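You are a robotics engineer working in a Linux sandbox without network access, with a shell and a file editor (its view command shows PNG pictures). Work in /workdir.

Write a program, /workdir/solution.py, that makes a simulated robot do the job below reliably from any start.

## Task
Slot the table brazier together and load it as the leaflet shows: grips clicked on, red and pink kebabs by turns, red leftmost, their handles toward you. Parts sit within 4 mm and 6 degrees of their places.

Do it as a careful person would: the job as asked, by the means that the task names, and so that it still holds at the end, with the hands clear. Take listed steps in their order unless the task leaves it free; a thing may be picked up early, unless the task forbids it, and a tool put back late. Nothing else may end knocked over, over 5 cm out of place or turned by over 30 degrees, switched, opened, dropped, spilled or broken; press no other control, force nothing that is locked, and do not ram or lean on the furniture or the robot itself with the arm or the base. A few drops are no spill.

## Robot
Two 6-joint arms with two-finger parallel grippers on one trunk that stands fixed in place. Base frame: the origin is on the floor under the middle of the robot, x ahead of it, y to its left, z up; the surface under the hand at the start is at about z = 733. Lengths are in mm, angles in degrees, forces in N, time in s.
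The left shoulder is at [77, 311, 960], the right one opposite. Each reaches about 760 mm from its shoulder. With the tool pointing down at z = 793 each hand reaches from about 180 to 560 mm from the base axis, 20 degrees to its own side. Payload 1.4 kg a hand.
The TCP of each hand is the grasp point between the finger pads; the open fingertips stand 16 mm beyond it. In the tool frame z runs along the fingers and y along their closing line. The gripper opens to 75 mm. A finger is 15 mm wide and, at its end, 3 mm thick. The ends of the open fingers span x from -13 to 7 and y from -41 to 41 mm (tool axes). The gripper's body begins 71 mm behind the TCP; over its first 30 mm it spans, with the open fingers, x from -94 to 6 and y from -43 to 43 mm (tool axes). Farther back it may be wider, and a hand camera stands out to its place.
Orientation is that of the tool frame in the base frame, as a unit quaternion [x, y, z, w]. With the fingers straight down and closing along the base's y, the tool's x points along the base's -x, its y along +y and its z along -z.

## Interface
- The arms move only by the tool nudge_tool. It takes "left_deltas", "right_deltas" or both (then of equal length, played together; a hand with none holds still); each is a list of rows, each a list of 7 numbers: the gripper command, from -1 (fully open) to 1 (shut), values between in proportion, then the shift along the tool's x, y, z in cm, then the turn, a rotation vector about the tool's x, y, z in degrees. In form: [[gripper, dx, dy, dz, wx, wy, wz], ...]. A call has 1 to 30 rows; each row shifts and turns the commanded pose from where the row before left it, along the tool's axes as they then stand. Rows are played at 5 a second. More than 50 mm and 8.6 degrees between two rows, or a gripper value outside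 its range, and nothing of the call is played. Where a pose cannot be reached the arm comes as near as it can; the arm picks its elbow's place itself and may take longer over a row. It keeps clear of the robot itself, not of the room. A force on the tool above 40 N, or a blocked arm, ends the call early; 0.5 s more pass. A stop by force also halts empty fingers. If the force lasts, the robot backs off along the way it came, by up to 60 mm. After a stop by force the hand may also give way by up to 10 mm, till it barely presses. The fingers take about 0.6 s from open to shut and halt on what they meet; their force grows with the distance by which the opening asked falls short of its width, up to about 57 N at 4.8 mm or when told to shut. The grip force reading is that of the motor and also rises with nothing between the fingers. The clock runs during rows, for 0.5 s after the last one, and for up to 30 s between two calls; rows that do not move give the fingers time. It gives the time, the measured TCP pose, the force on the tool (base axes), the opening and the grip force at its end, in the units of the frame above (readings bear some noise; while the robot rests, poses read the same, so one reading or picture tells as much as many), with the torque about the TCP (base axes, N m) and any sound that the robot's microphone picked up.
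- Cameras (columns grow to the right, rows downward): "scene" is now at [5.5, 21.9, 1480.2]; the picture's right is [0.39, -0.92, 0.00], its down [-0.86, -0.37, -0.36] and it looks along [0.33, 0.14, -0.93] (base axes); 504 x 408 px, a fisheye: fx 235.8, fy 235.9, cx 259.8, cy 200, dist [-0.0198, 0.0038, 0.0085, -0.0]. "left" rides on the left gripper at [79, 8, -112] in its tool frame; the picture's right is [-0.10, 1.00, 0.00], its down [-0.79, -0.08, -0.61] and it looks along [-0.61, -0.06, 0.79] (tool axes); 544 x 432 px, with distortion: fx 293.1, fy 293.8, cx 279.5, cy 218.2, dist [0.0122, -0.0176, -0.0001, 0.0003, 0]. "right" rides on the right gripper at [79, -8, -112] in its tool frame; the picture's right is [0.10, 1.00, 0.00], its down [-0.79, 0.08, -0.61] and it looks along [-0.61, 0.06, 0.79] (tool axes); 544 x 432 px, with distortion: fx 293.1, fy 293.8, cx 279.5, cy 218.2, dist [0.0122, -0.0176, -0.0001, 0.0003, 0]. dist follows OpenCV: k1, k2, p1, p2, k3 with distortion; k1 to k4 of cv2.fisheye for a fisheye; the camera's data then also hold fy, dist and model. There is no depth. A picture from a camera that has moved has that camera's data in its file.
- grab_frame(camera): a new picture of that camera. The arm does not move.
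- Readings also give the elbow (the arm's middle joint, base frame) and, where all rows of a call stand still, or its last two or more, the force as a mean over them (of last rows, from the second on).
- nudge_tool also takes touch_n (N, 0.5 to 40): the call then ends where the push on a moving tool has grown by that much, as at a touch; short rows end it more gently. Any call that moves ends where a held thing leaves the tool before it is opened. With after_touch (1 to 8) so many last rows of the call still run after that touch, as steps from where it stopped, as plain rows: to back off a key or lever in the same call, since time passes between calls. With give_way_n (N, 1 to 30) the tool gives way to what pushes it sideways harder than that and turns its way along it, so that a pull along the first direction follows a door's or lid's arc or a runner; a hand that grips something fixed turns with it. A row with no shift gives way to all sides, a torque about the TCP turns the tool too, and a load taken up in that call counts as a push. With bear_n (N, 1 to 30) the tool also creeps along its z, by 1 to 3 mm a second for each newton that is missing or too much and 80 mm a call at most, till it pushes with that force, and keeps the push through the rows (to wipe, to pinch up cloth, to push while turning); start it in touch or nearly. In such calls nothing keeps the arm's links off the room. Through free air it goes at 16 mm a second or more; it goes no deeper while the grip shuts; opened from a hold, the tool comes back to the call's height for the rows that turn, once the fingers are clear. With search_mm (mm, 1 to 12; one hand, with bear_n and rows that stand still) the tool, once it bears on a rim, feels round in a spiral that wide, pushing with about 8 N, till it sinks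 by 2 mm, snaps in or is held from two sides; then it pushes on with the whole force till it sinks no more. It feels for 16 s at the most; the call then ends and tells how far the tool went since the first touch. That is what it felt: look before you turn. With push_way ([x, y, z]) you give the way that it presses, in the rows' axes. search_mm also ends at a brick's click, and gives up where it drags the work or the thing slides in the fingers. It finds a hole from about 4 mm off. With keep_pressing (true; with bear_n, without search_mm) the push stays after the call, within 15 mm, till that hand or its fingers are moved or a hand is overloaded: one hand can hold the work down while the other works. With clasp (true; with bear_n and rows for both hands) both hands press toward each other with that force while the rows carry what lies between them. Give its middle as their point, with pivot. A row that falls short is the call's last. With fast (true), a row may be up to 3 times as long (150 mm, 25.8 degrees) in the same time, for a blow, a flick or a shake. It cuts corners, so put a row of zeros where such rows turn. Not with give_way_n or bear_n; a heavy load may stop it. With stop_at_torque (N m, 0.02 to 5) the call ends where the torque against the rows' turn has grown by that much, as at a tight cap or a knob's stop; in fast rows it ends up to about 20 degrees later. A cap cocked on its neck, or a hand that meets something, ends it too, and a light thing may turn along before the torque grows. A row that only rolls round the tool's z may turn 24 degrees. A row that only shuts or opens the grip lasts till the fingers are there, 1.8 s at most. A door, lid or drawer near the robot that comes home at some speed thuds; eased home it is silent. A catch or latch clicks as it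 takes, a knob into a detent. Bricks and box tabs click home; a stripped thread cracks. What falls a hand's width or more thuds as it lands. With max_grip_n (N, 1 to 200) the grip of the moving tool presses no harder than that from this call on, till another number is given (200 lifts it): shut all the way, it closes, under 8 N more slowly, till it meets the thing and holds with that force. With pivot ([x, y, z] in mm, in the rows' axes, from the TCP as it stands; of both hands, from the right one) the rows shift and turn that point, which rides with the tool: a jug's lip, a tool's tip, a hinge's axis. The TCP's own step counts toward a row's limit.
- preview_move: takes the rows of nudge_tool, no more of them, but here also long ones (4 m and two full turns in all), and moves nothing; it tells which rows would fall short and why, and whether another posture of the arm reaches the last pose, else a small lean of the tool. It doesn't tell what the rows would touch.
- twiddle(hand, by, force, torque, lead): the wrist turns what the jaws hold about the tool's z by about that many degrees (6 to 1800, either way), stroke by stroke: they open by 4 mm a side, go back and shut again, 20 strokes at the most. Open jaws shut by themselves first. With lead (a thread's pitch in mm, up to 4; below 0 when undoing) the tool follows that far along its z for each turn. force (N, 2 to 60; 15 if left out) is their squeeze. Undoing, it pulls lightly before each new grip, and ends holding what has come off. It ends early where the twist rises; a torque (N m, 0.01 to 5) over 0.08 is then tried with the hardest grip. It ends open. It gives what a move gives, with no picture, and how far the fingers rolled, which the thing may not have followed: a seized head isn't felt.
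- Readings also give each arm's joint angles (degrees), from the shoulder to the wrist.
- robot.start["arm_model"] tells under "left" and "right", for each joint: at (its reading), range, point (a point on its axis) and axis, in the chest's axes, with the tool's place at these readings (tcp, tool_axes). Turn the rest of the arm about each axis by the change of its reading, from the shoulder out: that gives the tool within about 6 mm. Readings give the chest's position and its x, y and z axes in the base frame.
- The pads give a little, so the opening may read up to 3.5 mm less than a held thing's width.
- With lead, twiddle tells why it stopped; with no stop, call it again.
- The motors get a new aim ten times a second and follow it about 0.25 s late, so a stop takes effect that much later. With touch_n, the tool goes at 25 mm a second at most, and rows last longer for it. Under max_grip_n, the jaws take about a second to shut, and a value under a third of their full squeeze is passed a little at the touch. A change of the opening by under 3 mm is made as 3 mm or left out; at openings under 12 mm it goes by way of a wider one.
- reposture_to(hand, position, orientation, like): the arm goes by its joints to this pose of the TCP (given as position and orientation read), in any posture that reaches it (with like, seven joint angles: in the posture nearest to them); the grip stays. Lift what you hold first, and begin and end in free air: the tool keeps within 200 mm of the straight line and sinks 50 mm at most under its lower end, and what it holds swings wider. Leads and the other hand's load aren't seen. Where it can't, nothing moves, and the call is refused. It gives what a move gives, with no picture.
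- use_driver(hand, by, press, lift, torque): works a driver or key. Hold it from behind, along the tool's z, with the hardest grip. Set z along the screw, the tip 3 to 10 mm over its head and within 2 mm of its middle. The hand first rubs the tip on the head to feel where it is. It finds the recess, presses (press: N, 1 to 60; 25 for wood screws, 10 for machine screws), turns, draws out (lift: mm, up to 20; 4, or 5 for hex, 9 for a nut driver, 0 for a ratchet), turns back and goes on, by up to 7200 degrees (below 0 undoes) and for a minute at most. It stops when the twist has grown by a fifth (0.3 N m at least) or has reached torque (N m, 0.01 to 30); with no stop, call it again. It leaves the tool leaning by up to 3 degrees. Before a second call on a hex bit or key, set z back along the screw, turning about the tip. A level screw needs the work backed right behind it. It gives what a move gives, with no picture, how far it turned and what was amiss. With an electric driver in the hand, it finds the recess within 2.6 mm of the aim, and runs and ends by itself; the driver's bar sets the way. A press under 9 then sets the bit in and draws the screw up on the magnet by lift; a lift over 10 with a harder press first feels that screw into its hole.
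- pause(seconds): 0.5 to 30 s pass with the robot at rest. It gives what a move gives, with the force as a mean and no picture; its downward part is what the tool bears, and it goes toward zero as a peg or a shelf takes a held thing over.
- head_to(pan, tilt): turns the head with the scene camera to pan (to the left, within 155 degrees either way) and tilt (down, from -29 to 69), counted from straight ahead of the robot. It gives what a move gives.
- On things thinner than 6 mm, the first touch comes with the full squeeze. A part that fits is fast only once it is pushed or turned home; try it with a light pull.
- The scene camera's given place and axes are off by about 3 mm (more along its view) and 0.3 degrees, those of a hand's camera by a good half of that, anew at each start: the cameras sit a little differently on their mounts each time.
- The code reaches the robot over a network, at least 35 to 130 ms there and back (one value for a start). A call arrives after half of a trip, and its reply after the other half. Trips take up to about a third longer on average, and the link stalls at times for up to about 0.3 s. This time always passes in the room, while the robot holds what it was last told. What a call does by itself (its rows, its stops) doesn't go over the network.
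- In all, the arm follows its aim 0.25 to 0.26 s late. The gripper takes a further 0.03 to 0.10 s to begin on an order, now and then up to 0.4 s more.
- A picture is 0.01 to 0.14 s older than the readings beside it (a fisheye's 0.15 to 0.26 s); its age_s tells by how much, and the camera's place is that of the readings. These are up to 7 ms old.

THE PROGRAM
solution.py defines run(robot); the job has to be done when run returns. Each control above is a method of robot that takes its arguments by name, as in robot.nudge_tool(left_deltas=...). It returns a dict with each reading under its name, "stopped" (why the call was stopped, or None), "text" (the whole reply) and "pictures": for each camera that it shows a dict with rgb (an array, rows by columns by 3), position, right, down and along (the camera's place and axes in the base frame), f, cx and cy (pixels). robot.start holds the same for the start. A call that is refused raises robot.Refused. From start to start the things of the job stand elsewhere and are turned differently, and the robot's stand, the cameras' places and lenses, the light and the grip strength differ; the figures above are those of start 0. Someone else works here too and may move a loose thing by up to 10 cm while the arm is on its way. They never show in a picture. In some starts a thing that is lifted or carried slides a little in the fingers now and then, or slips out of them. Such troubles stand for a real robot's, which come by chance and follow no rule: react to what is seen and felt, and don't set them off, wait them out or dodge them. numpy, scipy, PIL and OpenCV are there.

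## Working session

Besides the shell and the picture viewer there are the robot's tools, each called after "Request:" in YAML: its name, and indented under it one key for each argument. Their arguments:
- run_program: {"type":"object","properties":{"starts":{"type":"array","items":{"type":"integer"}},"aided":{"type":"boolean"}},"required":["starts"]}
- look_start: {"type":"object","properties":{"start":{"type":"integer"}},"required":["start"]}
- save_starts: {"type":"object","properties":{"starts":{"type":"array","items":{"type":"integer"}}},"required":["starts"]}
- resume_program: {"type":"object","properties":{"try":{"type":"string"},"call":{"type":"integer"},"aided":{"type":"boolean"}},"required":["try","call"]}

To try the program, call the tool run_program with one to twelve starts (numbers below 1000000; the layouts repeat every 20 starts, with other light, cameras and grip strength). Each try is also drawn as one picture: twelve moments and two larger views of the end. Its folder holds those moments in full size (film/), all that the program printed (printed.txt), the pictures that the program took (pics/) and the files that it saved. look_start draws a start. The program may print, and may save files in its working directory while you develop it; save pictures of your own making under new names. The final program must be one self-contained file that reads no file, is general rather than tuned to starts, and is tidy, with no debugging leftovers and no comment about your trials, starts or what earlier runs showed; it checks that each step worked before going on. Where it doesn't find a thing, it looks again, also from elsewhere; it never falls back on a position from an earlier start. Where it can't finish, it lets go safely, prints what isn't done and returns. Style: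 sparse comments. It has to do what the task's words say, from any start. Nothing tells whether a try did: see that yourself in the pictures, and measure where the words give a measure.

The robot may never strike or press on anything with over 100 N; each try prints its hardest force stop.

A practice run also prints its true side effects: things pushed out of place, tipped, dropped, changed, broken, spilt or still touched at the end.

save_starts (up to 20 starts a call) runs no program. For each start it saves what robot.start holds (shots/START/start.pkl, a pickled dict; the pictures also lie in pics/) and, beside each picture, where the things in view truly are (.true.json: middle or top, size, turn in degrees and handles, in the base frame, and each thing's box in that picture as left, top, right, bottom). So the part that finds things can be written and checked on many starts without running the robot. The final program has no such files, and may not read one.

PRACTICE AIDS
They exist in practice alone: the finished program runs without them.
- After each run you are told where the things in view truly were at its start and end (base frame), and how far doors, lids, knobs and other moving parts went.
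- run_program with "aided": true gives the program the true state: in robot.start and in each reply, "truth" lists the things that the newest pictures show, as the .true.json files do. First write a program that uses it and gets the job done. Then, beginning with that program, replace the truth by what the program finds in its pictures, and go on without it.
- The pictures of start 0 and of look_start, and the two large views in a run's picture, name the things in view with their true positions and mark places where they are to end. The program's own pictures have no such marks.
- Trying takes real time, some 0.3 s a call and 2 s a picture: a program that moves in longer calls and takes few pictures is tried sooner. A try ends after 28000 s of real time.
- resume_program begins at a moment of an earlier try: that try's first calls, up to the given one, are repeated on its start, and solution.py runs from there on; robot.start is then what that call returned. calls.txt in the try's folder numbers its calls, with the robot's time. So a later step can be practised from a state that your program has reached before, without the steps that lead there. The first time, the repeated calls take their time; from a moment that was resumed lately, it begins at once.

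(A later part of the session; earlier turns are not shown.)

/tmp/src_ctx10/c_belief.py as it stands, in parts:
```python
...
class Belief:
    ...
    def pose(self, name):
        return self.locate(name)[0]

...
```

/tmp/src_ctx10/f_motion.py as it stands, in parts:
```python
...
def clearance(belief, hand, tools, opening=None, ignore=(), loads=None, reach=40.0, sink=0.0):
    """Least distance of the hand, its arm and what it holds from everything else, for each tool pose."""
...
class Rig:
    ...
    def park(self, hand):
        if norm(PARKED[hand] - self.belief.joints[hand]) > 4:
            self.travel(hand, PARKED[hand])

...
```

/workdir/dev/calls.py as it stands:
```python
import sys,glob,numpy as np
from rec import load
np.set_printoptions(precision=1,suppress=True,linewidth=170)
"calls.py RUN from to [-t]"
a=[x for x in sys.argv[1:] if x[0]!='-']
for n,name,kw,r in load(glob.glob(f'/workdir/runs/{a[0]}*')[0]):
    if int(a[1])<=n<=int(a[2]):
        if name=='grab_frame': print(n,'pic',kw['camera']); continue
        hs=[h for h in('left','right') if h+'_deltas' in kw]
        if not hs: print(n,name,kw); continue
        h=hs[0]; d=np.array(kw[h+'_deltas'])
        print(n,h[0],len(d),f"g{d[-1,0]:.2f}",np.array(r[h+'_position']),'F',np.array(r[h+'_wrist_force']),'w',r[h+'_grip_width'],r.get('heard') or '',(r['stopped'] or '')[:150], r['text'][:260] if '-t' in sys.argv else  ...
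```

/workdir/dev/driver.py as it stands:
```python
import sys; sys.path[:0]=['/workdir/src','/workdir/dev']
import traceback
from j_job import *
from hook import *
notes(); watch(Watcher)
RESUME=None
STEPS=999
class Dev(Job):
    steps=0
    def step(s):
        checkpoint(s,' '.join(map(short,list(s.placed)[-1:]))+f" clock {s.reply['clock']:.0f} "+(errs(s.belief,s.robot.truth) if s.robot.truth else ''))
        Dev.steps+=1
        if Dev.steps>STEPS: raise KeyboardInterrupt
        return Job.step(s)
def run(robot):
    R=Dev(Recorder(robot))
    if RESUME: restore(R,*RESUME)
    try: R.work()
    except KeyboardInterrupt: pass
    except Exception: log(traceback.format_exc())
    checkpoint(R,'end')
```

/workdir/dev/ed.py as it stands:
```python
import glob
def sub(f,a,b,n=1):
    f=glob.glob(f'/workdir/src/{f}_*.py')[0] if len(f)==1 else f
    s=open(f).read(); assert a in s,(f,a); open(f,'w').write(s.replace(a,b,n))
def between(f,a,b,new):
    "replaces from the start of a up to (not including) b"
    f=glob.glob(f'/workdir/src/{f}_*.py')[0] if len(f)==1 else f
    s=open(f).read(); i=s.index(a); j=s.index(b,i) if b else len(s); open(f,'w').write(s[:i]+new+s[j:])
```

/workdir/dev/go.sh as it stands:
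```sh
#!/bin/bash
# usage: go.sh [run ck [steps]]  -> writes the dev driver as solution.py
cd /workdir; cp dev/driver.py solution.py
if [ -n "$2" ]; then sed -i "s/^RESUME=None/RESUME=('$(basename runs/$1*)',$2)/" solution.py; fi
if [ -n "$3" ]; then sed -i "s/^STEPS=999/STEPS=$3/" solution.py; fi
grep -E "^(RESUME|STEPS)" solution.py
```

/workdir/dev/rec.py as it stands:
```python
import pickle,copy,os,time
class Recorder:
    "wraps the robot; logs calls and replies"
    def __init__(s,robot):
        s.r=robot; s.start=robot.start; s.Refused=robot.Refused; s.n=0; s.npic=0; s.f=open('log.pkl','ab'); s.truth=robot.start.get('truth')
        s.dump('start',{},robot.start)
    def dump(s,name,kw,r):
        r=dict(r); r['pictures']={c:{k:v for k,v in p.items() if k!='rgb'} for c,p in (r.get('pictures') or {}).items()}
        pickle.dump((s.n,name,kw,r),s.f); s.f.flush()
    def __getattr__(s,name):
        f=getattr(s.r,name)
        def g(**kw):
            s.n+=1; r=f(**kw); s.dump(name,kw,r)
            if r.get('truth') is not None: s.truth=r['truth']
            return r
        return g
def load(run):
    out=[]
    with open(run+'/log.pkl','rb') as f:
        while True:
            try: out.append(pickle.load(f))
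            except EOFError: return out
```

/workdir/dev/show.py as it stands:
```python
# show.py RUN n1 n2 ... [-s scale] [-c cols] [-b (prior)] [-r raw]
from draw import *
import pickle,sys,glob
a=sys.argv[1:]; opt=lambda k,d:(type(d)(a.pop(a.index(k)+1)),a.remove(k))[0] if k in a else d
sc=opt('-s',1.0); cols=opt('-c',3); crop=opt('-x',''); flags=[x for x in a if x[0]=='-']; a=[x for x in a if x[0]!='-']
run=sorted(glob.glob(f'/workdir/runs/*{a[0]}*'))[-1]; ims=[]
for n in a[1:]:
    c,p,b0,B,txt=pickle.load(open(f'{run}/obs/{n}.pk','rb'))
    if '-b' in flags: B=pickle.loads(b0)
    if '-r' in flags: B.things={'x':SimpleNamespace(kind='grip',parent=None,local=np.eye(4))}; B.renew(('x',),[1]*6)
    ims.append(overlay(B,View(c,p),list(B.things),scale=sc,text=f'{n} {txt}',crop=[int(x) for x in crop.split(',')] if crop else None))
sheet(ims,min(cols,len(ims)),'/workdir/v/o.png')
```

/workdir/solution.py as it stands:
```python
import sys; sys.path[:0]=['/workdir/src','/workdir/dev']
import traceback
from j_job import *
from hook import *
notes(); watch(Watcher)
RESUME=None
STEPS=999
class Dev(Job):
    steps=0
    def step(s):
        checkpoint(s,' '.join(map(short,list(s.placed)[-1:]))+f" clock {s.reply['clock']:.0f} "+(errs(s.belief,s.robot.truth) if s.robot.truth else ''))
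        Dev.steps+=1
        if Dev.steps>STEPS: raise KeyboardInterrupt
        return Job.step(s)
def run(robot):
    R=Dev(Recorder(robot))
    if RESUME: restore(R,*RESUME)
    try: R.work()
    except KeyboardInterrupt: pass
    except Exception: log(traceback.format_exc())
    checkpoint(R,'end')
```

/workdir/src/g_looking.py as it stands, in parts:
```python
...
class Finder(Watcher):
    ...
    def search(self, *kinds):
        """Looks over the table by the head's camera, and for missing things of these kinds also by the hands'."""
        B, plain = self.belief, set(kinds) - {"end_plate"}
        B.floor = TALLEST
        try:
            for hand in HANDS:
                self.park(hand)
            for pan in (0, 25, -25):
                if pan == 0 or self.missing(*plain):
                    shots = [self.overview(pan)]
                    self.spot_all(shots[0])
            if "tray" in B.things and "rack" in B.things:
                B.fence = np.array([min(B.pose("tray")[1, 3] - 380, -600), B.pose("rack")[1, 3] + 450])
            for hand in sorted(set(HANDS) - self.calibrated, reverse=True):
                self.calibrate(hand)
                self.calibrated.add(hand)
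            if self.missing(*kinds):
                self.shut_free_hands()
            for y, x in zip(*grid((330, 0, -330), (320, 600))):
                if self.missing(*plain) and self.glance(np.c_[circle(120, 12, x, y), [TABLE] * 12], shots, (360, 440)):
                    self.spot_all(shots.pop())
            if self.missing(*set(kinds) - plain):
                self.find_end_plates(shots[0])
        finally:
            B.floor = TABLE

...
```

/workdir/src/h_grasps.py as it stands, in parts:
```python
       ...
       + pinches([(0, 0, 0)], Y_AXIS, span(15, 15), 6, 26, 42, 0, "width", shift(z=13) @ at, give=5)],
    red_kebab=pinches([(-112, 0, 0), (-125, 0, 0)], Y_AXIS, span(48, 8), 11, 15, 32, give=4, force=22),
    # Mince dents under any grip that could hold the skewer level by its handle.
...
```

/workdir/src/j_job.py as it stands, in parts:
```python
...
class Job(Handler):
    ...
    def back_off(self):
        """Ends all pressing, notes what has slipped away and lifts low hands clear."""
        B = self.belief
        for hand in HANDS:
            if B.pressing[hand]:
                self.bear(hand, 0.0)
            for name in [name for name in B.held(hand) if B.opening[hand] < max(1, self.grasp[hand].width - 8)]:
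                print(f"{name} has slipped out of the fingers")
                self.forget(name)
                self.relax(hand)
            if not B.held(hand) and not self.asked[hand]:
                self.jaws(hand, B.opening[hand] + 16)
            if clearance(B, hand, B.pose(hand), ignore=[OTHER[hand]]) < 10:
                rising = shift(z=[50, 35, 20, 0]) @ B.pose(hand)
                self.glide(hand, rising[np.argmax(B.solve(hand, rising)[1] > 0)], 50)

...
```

View /workdir/runs/044_start30/film.png

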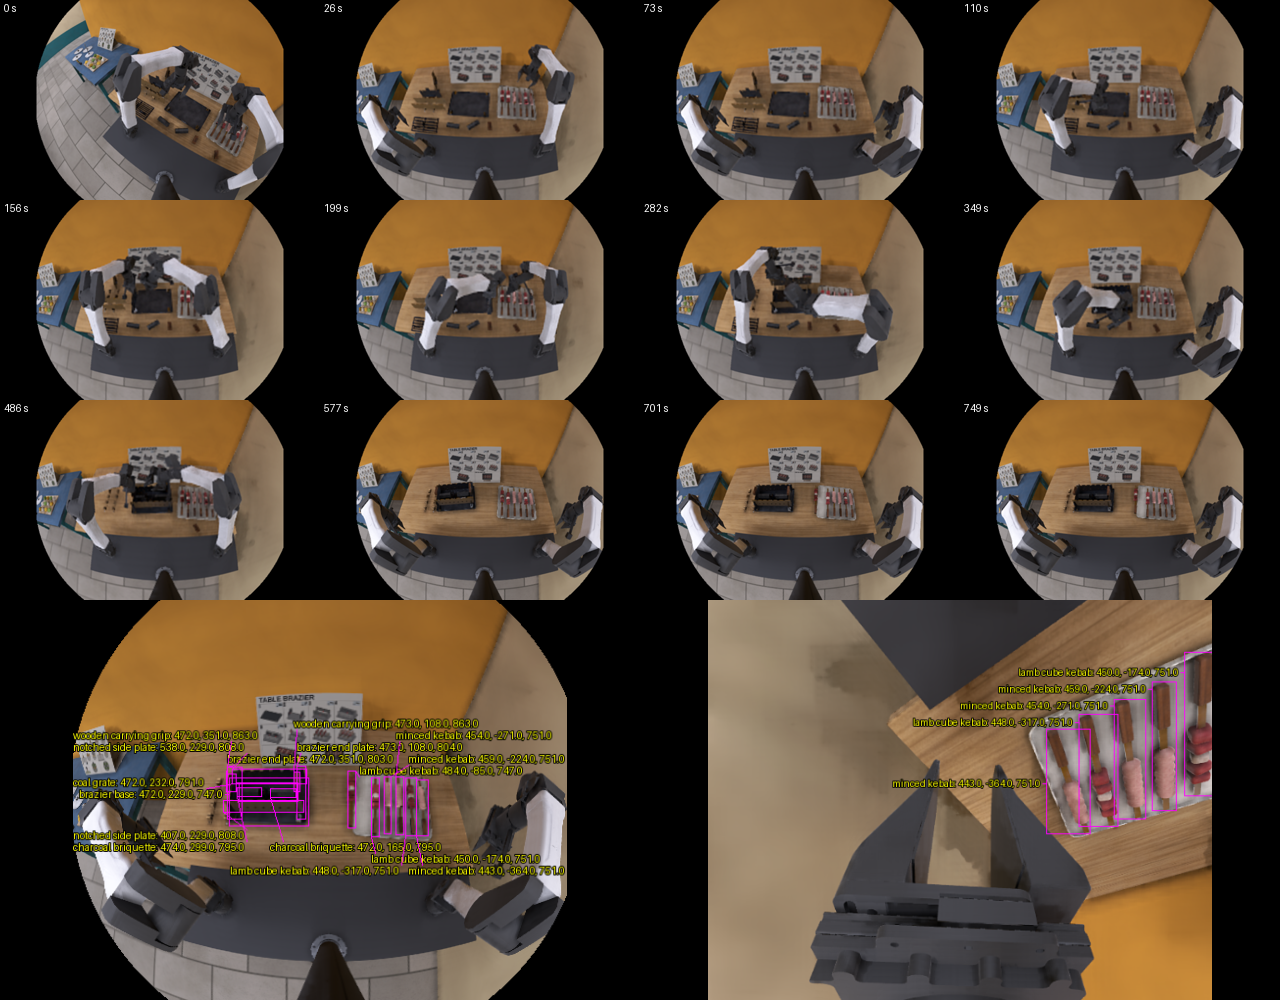

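```bash
cd /workdir/dev; cat t43.py; python3 lg.py 044_start30 329 385 -p | cut -c1-220 | head -90
```

```text
# truth of things per picture, and belief's
from hook import *
from rec import load
import glob
run=glob.glob(f'/workdir/runs/{sys.argv[1]}*')[0]; lo,hi=int(sys.argv[2]),int(sys.argv[3]); key=sys.argv[4:]
for n,name,kw,r in load(run):
    if lo<=n<=hi and r.get('truth') and name=='grab_frame':
        print(n,kw['camera'],[(t['centre'],t['yaw'],t['tilt']) for t in r['truth'] if any(k in t['name'] for k in key)])
        if os.path.exists(f'{run}/obs/{n}.pk'):
            c,p,b0,B,txt=pickle.load(open(f'{run}/obs/{n}.pk','rb'))
            for m in B.things:
                if any(k in m for k in key):
                    T=B.pose(m); print('     ',m,carry(T,[B.shape(m).middle])[0],round(heading(T),1),'tilt',(T[:2,2]/DEG), to_vector(B.relative(m,B.things[m].parent)[0]) if B.things[m].parent else '')
  [329] L G:78/78/0.4 S2:55/70/1.2 E2:13/78/0.5 g1*:16/84/0.5
  placed [0.1 -0. -0.3 -0.1 -0.3 -0.2]
CK 329 g1 clock 554 r3:18/0 t=573
  choose ('left', 'red_kebab2') flat [-127.3 0. 5.2 0. 156. 0. ] 2.0
  [333] L T:19/94/0.9 p1:21/99/0.6 p3:19/78/0.9 r2*:22/97/1.2
  at grasp [0.2 0.3 -0.1]
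  closed 14.8 [0.5 0. -1.6 0.2 0.3 0.3]
  !! f_motion.Setback: red_kebab2 did not come along fetch:322 pick:83
CK 342 g1 clock 577 r3:18/0 t=593
  choose ('left', 'red_kebab2') flat [-127.2 0. 5. 0. 156. 0. ] 2.2
  [345] L T:19/90/0.4 p1:21/98/0.6 p3:19/79/0.9 r2*:21/100/0.8
  at grasp [-0.3 -0.2 0.5]
  closed 14.8 [-0.6 -0.2 -0.4 -0.2 0. -0.1]
  [350] L p1:22/100/2.5 T:19/97/0.5 p3:22/81/0.5 r2*:13/100/0.6
  in hand 14.8 [-1.6 0.1 -0.2 0. 0.3 0.1]
CK 350 g1 clock 591 r3:18/0 t=604
  put red_kebab2 left ('red_kebab', 0) [0.6]
  !! f_motion.Setback: the move was stopped carry_on:292 put:206 go:265 travel:257
CK 356 g1 clock 601 r3:19/0 t=612
  choose ('left', 'red_kebab2') flat [-113.4 0. 5. 0. 164. 0. ] 2.5
  [359] L r3:23/51/1.5 p1:19/82/0.5 T:11/95/0.4 r2*:22/93/1.1
  at grasp [0.2 -0.1 0.4]
  closed 20.6 [1.6 3. -0.5 -0.6 0.2 0. ]
  !! f_motion.Setback: missed red_kebab2 fetch:322 pick:80 seize:76
CK 369 g1 clock 627 G:12/1 r3:19/0 Q1:12/2 Q2:11/1 t=637
  choose ('left', 'red_kebab2') flat [-127.3 0. 5.1 0. 156. 0. ] 1.9
  [372] L T:22/96/0.9 r3:22/31/1.7 p1:20/84/0.3 r2*:21/89/1.4
  at grasp [-0.2 -0.7 0.4]
  closed 19.7 [1.1 2.5 0.4 -0.3 -0.2 -0.1]
  !! f_motion.Setback: missed red_kebab2 fetch:322 pick:80 seize:76
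CK 383 g1 clock 652 B:20/6 G:23/6 S1:25/6 S2:15/6 r3:19/0 Q1:29/7 Q2:20/6 g1:29/6/0 g2:14/6/0 E1:14/6/0 E2:29/6/0 t=659
  choose ('left', 'red_kebab2') flat [-125.7 0. 5. 0. 172. 0. ] 3.5
```

```bash
cd /workdir/dev; python3 t43.py 044_start30 300 400 base | cut -c1-150 | head -60; python3 calls.py 044_start30 327 343 | cut -c1-220
```

```text
300 right [([463.0, 93.0, 747.0], -87.0, 0)]
      base [464.4  88.2 749.1] -87.3 tilt [-0.1 -0. ] 
302 right [([463.0, 93.0, 747.0], -87.0, 0)]
      base [464.4  88.2 749.1] -87.3 tilt [-0.1 -0. ] 
310 right [([463.0, 93.0, 747.0], -87.0, 0)]
      base [464.4  88.2 749.1] -87.3 tilt [-0.1 -0. ] 
312 right [([463.0, 93.0, 747.0], -87.0, 0)]
      base [464.4  88.2 749.1] -87.3 tilt [-0.1 -0. ] 
315 right [([463.0, 93.0, 747.0], -87.0, 0)]
      base [464.4  88.2 749.1] -87.3 tilt [-0.1 -0. ] 
316 left [([463.0, 93.0, 747.0], -87.0, 0)]
      base [464.4  88.2 749.1] -87.3 tilt [-0. -0.] 
329 left [([463.0, 93.0, 747.0], -87.0, 0)]
      base [464.4  88.2 749.1] -87.3 tilt [-0. -0.] 
333 left [([463.0, 93.0, 747.0], -87.0, 0)]
      base [464.4  88.2 749.1] -87.3 tilt [-0. -0.] 
342 scene [([485.0, 220.0, 747.0], -84.0, 0)]
345 left [([485.0, 220.0, 747.0], -84.0, 0)]
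      base [486.  216.5 749. ] -84.1 tilt [-0. -0.] 
350 left [([485.0, 220.0, 747.0], -84.0, 0)]
      base [486.  216.5 749. ] -84.1 tilt [-0. -0.] 
356 scene [([485.0, 220.0, 747.0], -84.0, 0)]
359 left [([485.0, 220.0, 747.0], -84.0, 0)]
      base [486.  216.5 749. ] -84.1 tilt [-0.1 -0. ] 
369 scene [([482.0, 223.0, 747.0], -85.0, 0)]
372 left [([482.0, 223.0, 747.0], -85.0, 0)]
      base [485.8 216.8 749. ] -84.1 tilt [-0.1 -0. ] 
383 scene [([472.0, 231.0, 747.0], -90.0, 0)]
386 left [([472.0, 231.0, 747.0], -90.0, 0)]
      base [485.8 216.8 749. ] -84.1 tilt [-0.1 -0. ] 
395 scene [([472.0, 231.0, 747.0], -90.0, 0)]
398 left [([472.0, 231.0, 747.0], -90.0, 0)]
      base [485.8 216.8 749. ] -84.1 tilt [-0.1 -0. ] 
327 r 1 g0.20 [468.3 -24.3 874.3] F [-2.8 -0.8  0.9] w 30.2   
328 r 7 g0.20 [469.6 -24.1 920.4] F [-0.5 -0.3 -2. ] w 30.2   
329 pic left
330 r 16 g0.20 [ 165.  -395.8 1000.5] F [ 1.4 -1.1  2.1] w 30.2   
331 l 1 g0.15 [454.1 104.5 965.9] F [-1.2 -0.3  0.4] w 32.1   
332 l 11 g0.15 [ 371.9 -120.8  794.8] F [-3.3  5.3  0.9] w 32.1   
333 pic left
334 l 3 g0.15 [ 372.8 -120.9  767.5] F [-1.   2.9  1.1] w 32.1   
335 l 3 g0.15 [ 377.2 -120.9  756.3] F [-4.3  5.6  1.9] w 32.1   
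336 l 1 g1.00 [ 378.2 -121.3  755.1] F [-0.4 -0.2  1.9] w 14.8   
337 l 7 g1.00 [ 382.1 -122.8  796.5] F [-0.3 -0.1  0. ] w 0.0  stopped in row 6 (left hand): the held thing left the tool; the commanded pose is now the measured one 
338 l 3 g1.00 [ 379.2 -121.2  793.1] F [ 4.5 -5.3 -0.9] w 0.0   
339 l 1 g0.57 [ 378.9 -120.5  791.9] F [ 0.7 -0.7  1.1] w 16.0   
340 l 22 g0.57 [ 142.6  418.2 1005.6] F [1.5 2.2 1.7] w 16.0   
341 head_to {'pan': 0, 'tilt': 58}
342 pic scene
343 l 1 g0.15 [ 142.5  418.2 1005.3] F [ 0.2 -0.9 -2.7] w 32.1   
```

```bash
cd /workdir; cat src/f_motion.py
```

```text
from e_search import *  # DEV


# ---------------------------------------------------------------- motion

class Setback(Exception):
    """A step did not work out; the job looks again and retries."""


class Lost(Setback):
    """A thing is not where it was believed to be."""

    def __init__(self, name):
        super().__init__(f"lost sight of {name}")
        self.name = name


PARKED = dict(left=np.array([56.0, -25, 28, 80, 0, 0]), right=np.array([-42.0, -25, 28, 80, 0, 0]))
JOINT_FRICTION = np.array([0.03, 0.24, 0.08, 0.22, 0.24, 0.26])
JOINT_GIVE = np.array([0.17, 0.17, 0.17, 4.0, 4.0, 4.0])


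def inside(shape, points, reach=60.0):
    """Distance of points from a shape, both in its frame; exact only below `reach`."""
    flat = points.reshape(-1, 3).astype(np.float32)
    out = np.full(len(flat), reach, np.float32)
    near = np.flatnonzero(((flat > shape.corners.min(0) - reach) & (flat < shape.corners.max(0) + reach)).all(1))
    if len(near):
        planes, ends, flat = shape.planes.astype(np.float32), np.cumsum(shape.counts), flat[near].T
        heights = [(planes[a:b, :3] @ flat + planes[a:b, 3:]).max(0) for a, b in zip(ends - shape.counts, ends)]
        out[near] = np.minimum(np.min(heights, 0), reach)
    return out.reshape(points.shape[:-1])


def distance_to(belief, names, points, reach=60.0):
    flat = points.reshape(-1, 3).astype(np.float32)
    low, high, out = flat.min(0), flat.max(0), np.full(len(flat), reach, np.float32)
    for name in names:
        T, s = belief.pose(name), belief.shape(name)
        middle = carry(T, [s.middle])[0]
        if norm(middle - np.clip(middle, low, high)) < s.radius + reach:
            T = inv(T).astype(np.float32)
            out = np.minimum(out, inside(s, flat @ T[:3, :3].T + T[:3, 3], reach))
    return out.reshape(points.shape[:-1])


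def body_room(points):
    """Distance of points from the robot's trunk, deck and shoulders, less the margin that the arms keep."""
    x, y, z = np.moveaxis(points, -1, 0)
    deck = np.max([x - DECK[0] - 12, np.abs(y) - DECK[1] - 12, z - DECK[2] + 8], 0)
    return np.min([np.hypot(x + 10, y) - 90, deck, np.maximum(np.hypot(x - 75, np.abs(y) - 300) - 54, z - 1000)], 0)


def clearance(belief, hand, tools, opening=None, ignore=(), loads=None, reach=40.0, sink=0.0):
    """Least distance of the hand, its arm and what it holds from everything else, for each tool pose."""
    if loads is None:
        loads = {name: belief.relative(name, hand)[0] for name in belief.held(hand)}
    shape = hand_shape(hand, round(belief.opening[hand] if opening is None else opening))
    skin = np.vstack([shape.skin] + [carry(T, belief.shape(name).skin) for name, T in loads.items()])
    points = carry(tools, skin)
    names = [n for n in list(belief.things) + [OTHER[hand]] if n not in ignore and n not in loads]
    sparse, own = points[..., ::5, :], arm_spheres(hand, tools)
    as_read = carry(forward(hand, belief.solve(hand, tools)[0]), np.vstack([shape.corners, skin[::7]]))
    gaps = [distance_to(belief, names, points, reach), points[..., 2] - belief.floor + sink * (skin[:, 2] > -20),
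            body_room(as_read), body_room(own[..., 6:, :]) - ARM_RADII[6:] + 10,
            sparse[..., 1] - belief.fence[0], belief.fence[1] - sparse[..., 1], own[..., 1] - ARM_RADII - belief.fence[0],
            distance_to(belief, names, own, reach + 55) - ARM_RADII, own[..., 2] - ARM_RADII - TABLE,
            norm(sparse[..., None, :] - own[..., None, :2, :]).min(-1) - 35]
    if reach < 20:
        theirs = np.vstack([carry(belief.pose(name), belief.shape(name).skin) for name in names])
        theirs = theirs[norm(theirs[:, None] - tools[..., :3, 3].reshape(-1, 3)[::7]).min(1) < 200]
        gaps += [inside(shape, carry(inv(tools), theirs), reach)] * (len(theirs) > 0)
    if OTHER[hand] not in ignore:
        other = arm_spheres(OTHER[hand], belief.pose(OTHER[hand]))
        gaps += [(norm(sparse[..., None, :] - other) - ARM_RADII).min(-1),
                 (norm(own[..., None, :] - other) - ARM_RADII - ARM_RADII[:, None]).min(-1)]
    return np.min([g.min(-1) for g in gaps], 0)


def effort(hand, a, b):
    """Roughly the seconds that a move between two sets of joint angles takes."""
    A, B = forward(hand, a), forward(hand, b)
    return np.maximum(norm(A[..., :3, 3] - B[..., :3, 3]) / 200, norm(a - b) / 45)


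def plan_path(belief, hand, goal, margin=22.0):
    """Motor angles from here to the goal by a lazy roadmap search, or None."""
    start = belief.joints[hand]
    ends = belief.true_tool(hand, np.array([start, goal]))
    room = clearance(belief, hand, ends)

    def free(joints):
        tools = belief.true_tool(hand, joints)
        away = norm(tools[:, None, :3, 3] - ends[:, :3, 3])
        needed = np.minimum(margin, (room - 2.5 + 0.12 * away).min(1))
        return clearance(belief, hand, tools, reach=margin + 5) >= needed

    def joined(a, b):
        path = np.linspace(a, b, int(effort(hand, a, b) * 12) + 3)[1:-1]
        return free(path[::3]).all() and free(path).all()

    if joined(start, goal):
        return [goal]
    rng = np.random.default_rng(1)
    for count in (60, 250):
        share = np.r_[np.zeros(4), np.ones(4), np.clip(rng.uniform(-0.2, 1.2, count), 0, 1)]
        offsets = np.c_[rng.normal(-20, 50, count), rng.normal(0, 50, count), rng.uniform(0, 220, count)]
        offsets = np.vstack([np.outer([30, 60, 100, 150] * 2, UP), offsets])
        tilts = np.vstack([np.zeros((8, 6)), np.c_[np.zeros((count, 3)), rng.normal(0, count / 15 + 8, (count, 3))]])
        tools = shift(*offsets.T) @ belief.true_tool(hand, start + share[:, None] * (goal - start)) @ from_vector(tilts)
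        nodes, spare = belief.solve(hand, tools)
        nodes = nodes[spare > 2]
        nodes = np.vstack([start, goal, nodes[free(nodes)] if len(nodes) else nodes])
        cost = effort(hand, nodes[:, None], nodes[None]) + 0.3
        cost[0, 1] = cost[1, 0] = np.inf
        checked = set()
        while len(checked) < 150:
            length, before = dijkstra(np.where(np.isfinite(cost), cost, 0), indices=1, return_predecessors=True)
            if not np.isfinite(length[0]):
                break
            route = [0]
            while route[-1] != 1:
                route.append(before[route[-1]])
            for i, j in zip(route, route[1:]):
                if (i, j) not in checked:
                    checked.add((i, j))
                    if not joined(nodes[i], nodes[j]):
                        cost[i, j] = cost[j, i] = np.inf
                        break
            else:
                return list(nodes[route[1:]])
    return None


class Rig:
    """The robot's arms and cameras, tied to the belief."""

    def __init__(self, robot):
        self.robot, self.belief, self.heard = robot, Belief(), ""
        self.tool, self.lens, self.aim, self.command, self.drag, self.trim, self.asked = ({} for _ in range(7))
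        self.take(robot.start)
        for camera, picture in robot.start["pictures"].items():
            self.mount(camera, picture)
        for hand in HANDS:
            self.aim[hand] = self.command[hand] = self.belief.joints[hand]
            self.drag[hand], self.trim[hand], self.asked[hand] = np.zeros(6), np.zeros(6), 75.0

    def take(self, reply):
        self.reply = reply
        self.heard += str(reply.get("heard") or "")
        for hand in HANDS:
            T = shift(*reply[hand + "_position"])
            T[:3, :3] = Rotation.from_quat(reply[hand + "_orientation"]).as_matrix()
            self.tool[hand] = T
            self.belief.read(hand, T, reply[hand + "_grip_width"])
        return reply

    def mount(self, camera, picture):
        C = frame(picture["right"], picture["down"], picture["along"], picture["position"])
        C[:3, :3] = Rotation.from_matrix(C[:3, :3]).as_matrix()
        if camera in HANDS:
            C = inv(self.tool[camera]) @ C
            if norm(C[:3, 3] - CAMERA_PLACE[camera]) < 4:
                C[:3, 3] = CAMERA_PLACE[camera]
        self.belief.mounts[camera], self.lens[camera] = C, View(camera, picture)

    def picture(self, camera):
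        picture = self.robot.grab_frame(camera=camera)["pictures"][camera]
        if camera not in HANDS:
            self.mount(camera, picture)
        return View(camera, picture)

    def play(self, hand, commands, **options):
        """Sends the steps between commanded motor angles as rows. Returns why the move was stopped, or None."""
        far, angle = gap(forward(hand, commands[:-1]), forward(hand, commands[1:]))
        counts = np.maximum(far / 47, angle / 8).astype(int) + 1
        pieces = [np.linspace(a, b, n, False) for a, b, n in zip(commands, commands[1:], counts)]
        poses = forward(hand, np.vstack(pieces + [commands[-1]]))
        steps = to_vector(inv(poses[:-1]) @ poses[1:]) * (0.1, 0.1, 0.1, 1, 1, 1)
        rows = np.c_[np.full(len(steps), 1 - self.asked[hand] / 37.5), steps].tolist()
        for k in range(0, len(rows), 30):
            try:
                reply = self.take(self.robot.nudge_tool(**{hand + "_deltas": rows[k:k + 30]}, **options))
                stopped = reply["stopped"] or "out of reach" * ("out of reach" in reply["text"])
            except self.robot.Refused:
                stopped = "refused"
            if stopped:
                self.take_over(hand)
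                return stopped
        return None

    def take_over(self, hand):
        """Goes on from where the robot itself has left the hand."""
        self.aim[hand] = self.belief.joints[hand]
        self.command[hand] = self.aim[hand] + self.lead(hand, self.aim[hand]) + self.drag[hand]

    def lead(self, hand, joints):
        """What the command needs beyond the motor angles to bear the load."""
        return self.trim[hand] - JOINT_GIVE * self.belief.torques(hand, joints, links=False)

    def follow(self, hand, path, speed=220.0, contact=False, **options):
        """Moves through motor angles, leading each joint by its friction. In contact the lag is kept."""
        knots = [self.aim[hand]] + list(path)
        dense = np.vstack([np.linspace(a, b, 30)[k > 0:] for k, (a, b) in enumerate(zip(knots, knots[1:]))])
        tools = forward(hand, dense)
        far, angle = gap(tools[:-1], tools[1:])
        rows = np.r_[0, np.cumsum(np.maximum(far / (speed / 5), angle / min(7.0, speed / 15)) + 1e-6)]
        steps = np.ones(int(rows[-1]) + 1)
        if len(steps) > 2:
            steps = np.r_[0.5, steps, 0.4]
        marks = np.r_[0, np.cumsum(steps), steps.sum()] * rows[-1] / steps.sum()
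        joints = np.column_stack([np.interp(marks, rows, column) for column in dense.T])
        drags = [self.drag[hand]]
        for step in np.diff(joints, axis=0):
            drags.append(np.clip(drags[-1] + 4 * step, -JOINT_FRICTION, JOINT_FRICTION))
        commands = joints + drags + self.lead(hand, joints)
        commands[0] = self.command[hand]
        commands[1:] = np.clip(commands[1:], *LIMITS)
        self.aim[hand], self.drag[hand], self.command[hand] = joints[-1], drags[-1], commands[-1]
        stopped = self.play(hand, commands, **options)
        if not contact and not stopped:
            miss = 0.75 * (self.aim[hand] - self.belief.joints[hand])
            self.aim[hand] = self.aim[hand] - miss
            if self.belief.held(hand):
                self.trim[hand] = self.trim[hand] + miss
            else:
                self.command[hand] = self.command[hand] - miss
        return stopped

    def relax(self, hand):
        """Ends all pushing and bearing, so that the hand stays put when it lets go."""
        self.aim[hand], self.trim[hand], self.drag[hand] = self.belief.joints[hand], np.zeros(6), np.zeros(6)
        self.play(hand, np.linspace(self.command[hand], self.aim[hand], 4))
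        self.command[hand] = self.aim[hand]

    def lag(self, hand):
        """How far the tool stands from where it was sent."""
        return self.tool[hand][:3, 3] - forward(hand, self.aim[hand])[:3, 3]

    def settle(self, hand, T, within=1.2, tries=3):
        """Takes out what the soft joints leave between the tool and T."""
        for _ in range(tries):
            A = self.belief.pose(hand)
            if max(norm((A - T)[:3, 3] * (1, 1, 0.5)), 2 * gap(A, T)[1]) < within:
                break
            if self.follow(hand, [self.belief.solve(hand, T)[0]], 60):
                raise Setback("the hand met something")

    def travel(self, hand, goal, margin=22.0):
        """Free move around everything, to motor angles."""
        if norm(goal - self.belief.joints[hand]) < 0.3:
            return
        path = plan_path(self.belief, hand, goal, margin)
        if path is None:
            raise Setback("no way there")
        if self.follow(hand, path, 150 if self.belief.held(hand) else 220):
            raise Setback("the move was stopped")
        if gap(self.tool[hand], forward(hand, goal))[0] > 20:
            raise Setback("the arm fell short")

    def go(self, hand, T, margin=22.0):
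        goal, spare = self.belief.solve(hand, T)
        if spare < 0:
            raise Setback("out of reach")
        self.travel(hand, goal, margin)

    def park(self, hand):
        if norm(PARKED[hand] - self.belief.joints[hand]) > 4:
            self.travel(hand, PARKED[hand])

    def glide(self, hand, T, speed=80.0, within=None, **options):
        """Straight move. Returns why it was stopped, or None."""
        A = self.belief.true_tool(hand, self.aim[hand])
        step = to_vector(inv(A) @ T)
        shares = np.linspace(0, 1, int(norm(step[:3]) / 15 + norm(step[3:]) / 6) + 2)[1:]
        path, spare = self.belief.solve(hand, A @ from_vector(shares[:, None] * step))
        if spare.min() < -1.5:
            raise Setback("out of reach")
        stopped = self.follow(hand, path, speed, **options)
        if within and not stopped:
            self.settle(hand, T, within)
        return stopped

    def jaws(self, hand, opening, force=200):
        self.asked[hand] = float(np.clip(opening, 0, 75))
        self.play(hand, np.zeros((2, 6)), max_grip_n=force)
        return self.belief.opening[hand]
```

```bash
cd /workdir; grep -n "kebab" src/b_shapes.py; cd dev; python3 calls.py 044_start30 346 356 | cut -c1-200; cat t47.py
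```

```text
177:def kebab_shape(meat, radius):
219:              briquette=briquette_shape(), grip=grip_shape(), red_kebab=kebab_shape(RED, 14.4),
220:              pink_kebab=kebab_shape(PINK, 11.9), tray=tray_shape(), rack=rack_shape(), leaflet=leaflet_shape())
346 l 3 g0.15 [ 369.9 -120.   767.5] F [-1.7  1.4  1.4] w 32.1   
347 l 3 g0.15 [ 373.9 -121.5  757.1] F [-0.6 -0.2  2. ] w 32.1   
348 l 1 g1.00 [ 373.8 -121.   756. ] F [-1.3  1.2  1. ] w 14.8   
349 l 7 g1.00 [ 373.3 -120.2  796.9] F [-0.3  0.8 -2.8] w 14.8   
350 pic left
351 l 21 g1.00 [436.3 -36.6 893.7] F [ 1.3 -0.6  0.4] w 0.0  stopped in row 6 (left hand): the held thing left the tool; the commanded pose is now the measured one 
352 l 3 g1.00 [433.5 -35.3 892.2] F [-2.9  3.2 -0.3] w 0.0   
353 l 1 g0.57 [433.7 -35.  892.4] F [ 0.8 -0.3  0.5] w 16.0   
354 l 19 g0.57 [ 136.3  417.2 1008. ] F [1.3 0.5 0. ] w 16.0   
355 head_to {'pan': 0, 'tilt': 58}
356 pic scene
from hook import *
from rec import load
import glob,re
for run in sorted(glob.glob('/workdir/runs/0[1-9]*')):
    if not os.path.exists(run+'/log.pkl'): continue
    try: L=load(run)
    except Exception as e: continue
    out=[]
    for i,(n,name,kw,r) in enumerate(L):
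        if r.get('stopped') and 'left the tool' in str(r['stopped']):
            h='left' if 'left_deltas' in kw else 'right'; p=L[i-1][3] if 'left_position' in L[i-1][3] else next(x[3] for x in L[i::-1][1:] if 'left_position' in x[3])
            out.append(f"[{n}] {h} rows{len(kw[h+'_deltas'])} w{p[h+'_grip_width']} from{np.round(p[h+'_position'])} at{np.round(r[h+'_position'])} {r.get('heard')}")
    if len(L)>150 or out: print(run[-12:],len(L),*out,sep='\n    ' if out else ' ')
```

```bash
cd /workdir/dev; python3 t47.py 2>&1 | tail -32 | cut -c1-170; sed -n 170,195p ../src/b_shapes.py; python3 show.py 044_start30 333 350 359 372 -c 2
```

```text
    148
    [415] left rows19 w15.1 from[ 351. -139.  809.] at[303. 203. 901.] None
/035_start22 521
/035_start36
    572
    [489] right rows19 w23.3 from[ 523. -441.  809.] at[ 549. -369.  834.] None
/039_start22 178
/040_start29 681
/040_start37 373
/040_start38 232
/042_start23 541
/042_start40
    441
    [209] left rows16 w35.3 from[309. -77. 805.] at[464. 102. 899.] None
    [227] left rows7 w35.3 from[304. 330. 760.] at[305. 332. 801.] None
/043_start31 517
/043_start34 474
/043_start56 282
/043_start78 533
/044_start21 591
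/044_start30
    432
    [337] left rows7 w14.8 from[ 378. -121.  755.] at[ 382. -123.  796.] None
    [351] left rows21 w14.8 from[ 373. -120.  797.] at[436. -37. 894.] None
/044_start35 577
/044_start47
    312
    [160] left rows10 w2.8 from[448.  -8. 831.] at[454. -11. 880.] None
/044_start57 524
/044_start76
    533
    [499] right rows8 w23.4 from[ 508. -349.  772.] at[ 511. -349.  814.] None

def grip_shape():
    s = Shape()
    s.prism(mirrored([(29.6, 0.4), (29.6, 25.6)]), (-6.1, 6.1), BROWN, UPRIGHT, solid=True)
    return s.finish(8)


def kebab_shape(meat, radius):
    s = Shape()
    s.slack = 0.55
    s.prism(rounded(7.3, 6.1, 2.5, 3), (-159.3, -96), BROWN, LENGTHWISE, solid=True, face=0, creases=False)
    for xs in ((-96, -48), (48, 89.5)):
        s.block(xs, (-4.6, 4.6), (-1, 1), ANY, edges=True)
    s.slack = 1.3
    s.prism(circle(radius, 10), (-52, 52), meat, LENGTHWISE, solid=True, ends=(), face=0, creases=False)
    return s.finish()


def tray_shape():
    s = Shape()
    s.block((-142, 142), (-149, 149), (0, 4), WHITE)
    s.slack = 1.2
    s.prism(rounded(144, 151, 14), (3, 10), WHITE, face=0)
    for a in (1, -1):
        s.block((-138, 138), sorted((a * 147, a * 151)), (0, 11), WHITE)
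        s.block(sorted((a * 140, a * 144)), (-145, 145), (0, 11), WHITE)
```

View /workdir/v/o.png

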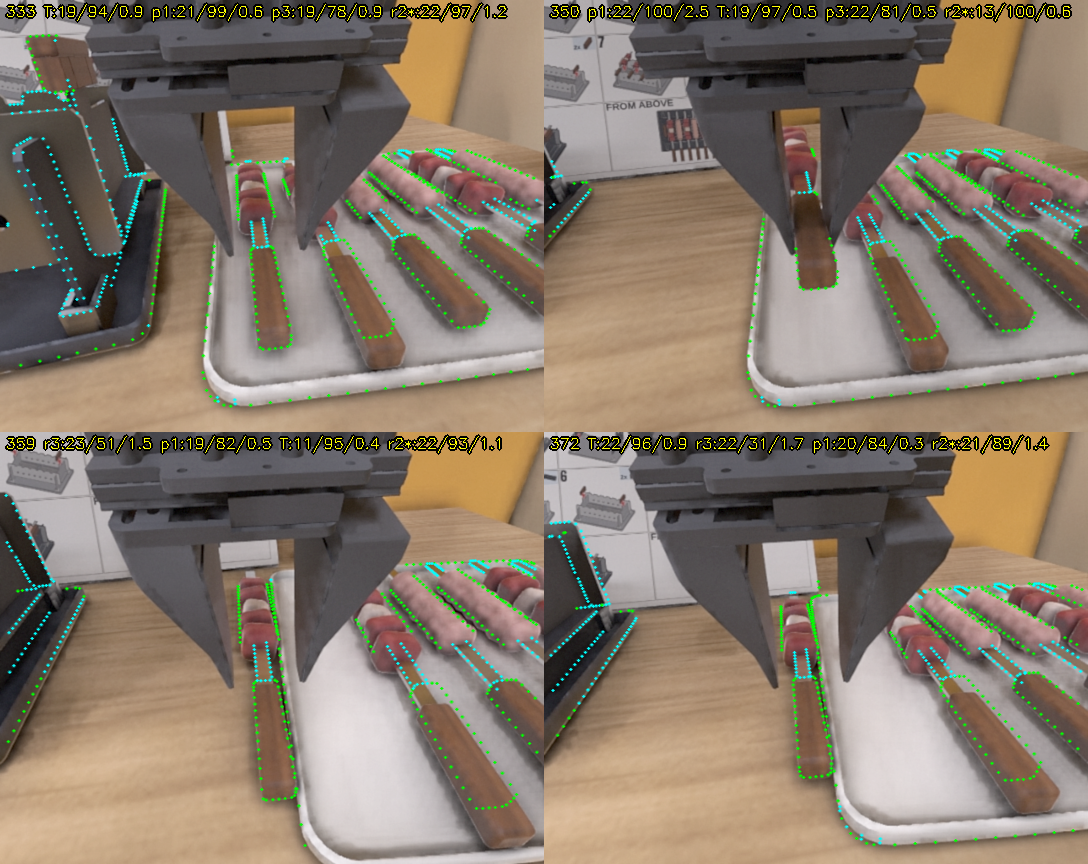

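```bash
cd /workdir/dev; python3 - <<'EOF'
from ed import *
sub('g','''        B.floor = TALLEST
        try:
            for hand in HANDS:
                self.park(hand)
            for pan''','''        try:
            B.floor = TABLE if B.things else TALLEST
            for hand in HANDS:
                self.park(hand)
            B.floor = TALLEST
            for pan''')
sub('j','''            if clearance(B, hand, B.pose(hand), ignore=[OTHER[hand]]) < 10:''','''            if B.pose(hand)[2, 3] < TALLEST or clearance(B, hand, B.pose(hand), ignore=[OTHER[hand]]) < 10:''')
sub('h','give=4, force=22)','give=4)')
EOF
grep -n "B.floor\|belief.floor" ../src/*.py | cut -c1-140; bash go.sh 044_start30 329 4
```

```text
../src/f_motion.py:64:    gaps = [distance_to(belief, names, points, reach), points[..., 2] - belief.floor + sink * (skin[:, 2] > -20),
../src/g_looking.py:203:            B.floor = TABLE if B.things else TALLEST
../src/g_looking.py:206:            B.floor = TALLEST
../src/g_looking.py:224:            B.floor = TABLE
RESUME=('044_start30',329)
STEPS=4
```

Request:
resume_program:
  try: "044_start30"
  call: 329
  aided: true

```text
start 30: the program ran to its end; ended at 625 s after 39 calls; force stops 0; side effects: mangal cubed broken; mangal cubed broken; picture: runs/045_start30/film.png
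truly, at the start (base frame, mm): brazier base middle [439.0, 113.0, 747.0], turned -93.0 degrees; brazier end plate middle [500.0, 430.0, 801.0], turned -90.0 degrees; notched side plate middle [390.0, 430.0, 776.0], turned -90.0 degrees; brazier end plate middle [652.0, 434.0, 795.0], turned 22.0 degrees; notched side plate middle [445.0, 430.0, 776.0], turned -90.0 degrees; coal grate middle [259.0, 447.0, 749.0], turned -89.0 degrees; charcoal briquette middle [264.0, 214.0, 749.0], turned -97.0 degrees; charcoal briquette middle [273.0, 75.0, 749.0], turned 124.0 degrees; lamb cube kebab middle [468.0, -134.0, 751.0], turned -96.0 degrees; minced kebab middle [459.0, -227.0, 751.0], turned -96.0 degrees; lamb cube kebab middle [463.0, -181.0, 751.0], turned -96.0 degrees; minced kebab middle [444.0, -368.0, 751.0], turned -96.0 degrees; lamb cube kebab middle [449.0, -321.0, 751.0], turned -96.0 degrees; minced kebab middle [454.0, -274.0, 751.0], turned -96.0 degrees; wooden carrying grip middle [269.0, -36.0, 739.0], turned -177.0 degrees; wooden carrying grip middle [249.0, -222.0, 739.0], turned 25.0 degrees
truly, at the end (base frame, mm): brazier base middle [463.0, 93.0, 747.0], turned -87.0 degrees; brazier end plate middle [458.0, 214.0, 803.0], turned -177.0 degrees; notched side plate middle [398.0, 90.0, 808.0], turned 93.0 degrees; brazier end plate middle [469.0, -29.0, 804.0], turned 3.0 degrees; notched side plate middle [529.0, 96.0, 808.0], turned 93.0 degrees; coal grate middle [463.0, 94.0, 791.0], turned -87.0 degrees; charcoal briquette middle [466.0, 25.0, 795.0], turned -88.0 degrees; charcoal briquette middle [461.0, 160.0, 795.0], turned 93.0 degrees; lamb cube kebab middle [467.0, -135.0, 751.0], turned -95.0 degrees; minced kebab middle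 [458.0, -227.0, 751.0], turned -96.0 degrees; lamb cube kebab middle [455.0, -176.0, 748.0], turned -17.0 degrees; minced kebab middle [444.0, -368.0, 751.0], turned -96.0 degrees; lamb cube kebab middle [449.0, -321.0, 751.0], turned -96.0 degrees; minced kebab middle [454.0, -274.0, 751.0], turned -96.0 degrees; wooden carrying grip middle [458.0, 214.0, 863.0], turned -177.0 degrees; wooden carrying grip middle [469.0, -29.0, 863.0], turned 2.0 degrees
setback: red_kebab2 did not come along
red_kebab2 has slipped out of the fingers
setback: the move was stopped
red_kebab3 has slipped out of the fingers
setback: lost sight of red_kebab2
```

```bash
cd /workdir/dev; python3 - <<'EOF'
from ed import *
sub('h','11, 15, 32, give=4)','11, 15, 32, give=4, force=22)')
EOF
python3 calls.py 045 0 40 | cut -c1-170 | head -40; python3 lg.py 045 | cut -c1-160
```

```text
0 start {}
CK 329 g1 clock 554 r3:18/0 t=478
  choose ('left', 'red_kebab2') flat [-127.3 0. 5.2 0. 156. 0. ] 2.0
  at grasp [-0.7 -0.6 0.2]
  closed 10.4 [0.1 0.5 0.4 -0.1 0.2 0.1]
  !! f_motion.Setback: red_kebab2 did not come along fetch:322 pick:83
CK 343 g1 clock 579 r3:18/0 t=496
  choose ('left', 'red_kebab3') flat [-128.1 0. 4.9 0. 148. 0. ] 2.9
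  at grasp [-0.3 0.1 -0.5]
  closed 11.3 [-0.5 0.8 -1.1 0.2 0. -0.2]
  in hand 10.8 [-2.3 0.3 0.6 1. -1.4 2.3]
CK 353 g1 clock 593 t=508
  put red_kebab3 left ('red_kebab', 0) [0.8]
  !! f_motion.Setback: the move was stopped carry_on:292 put:206 go:265 travel:257
CK 359 g1 clock 604 r2:13/48 t=516
  choose ('left', 'red_kebab2') flat [-126.4 0. 5. 0. 164. 0. ] 1.9
  !! f_motion.Lost: lost sight of red_kebab2 fetch:322 pick:80 seize:63 confirm:27
CK 368 g1 clock 625 r2:7/48 t=532
CK 368 end t=532
```

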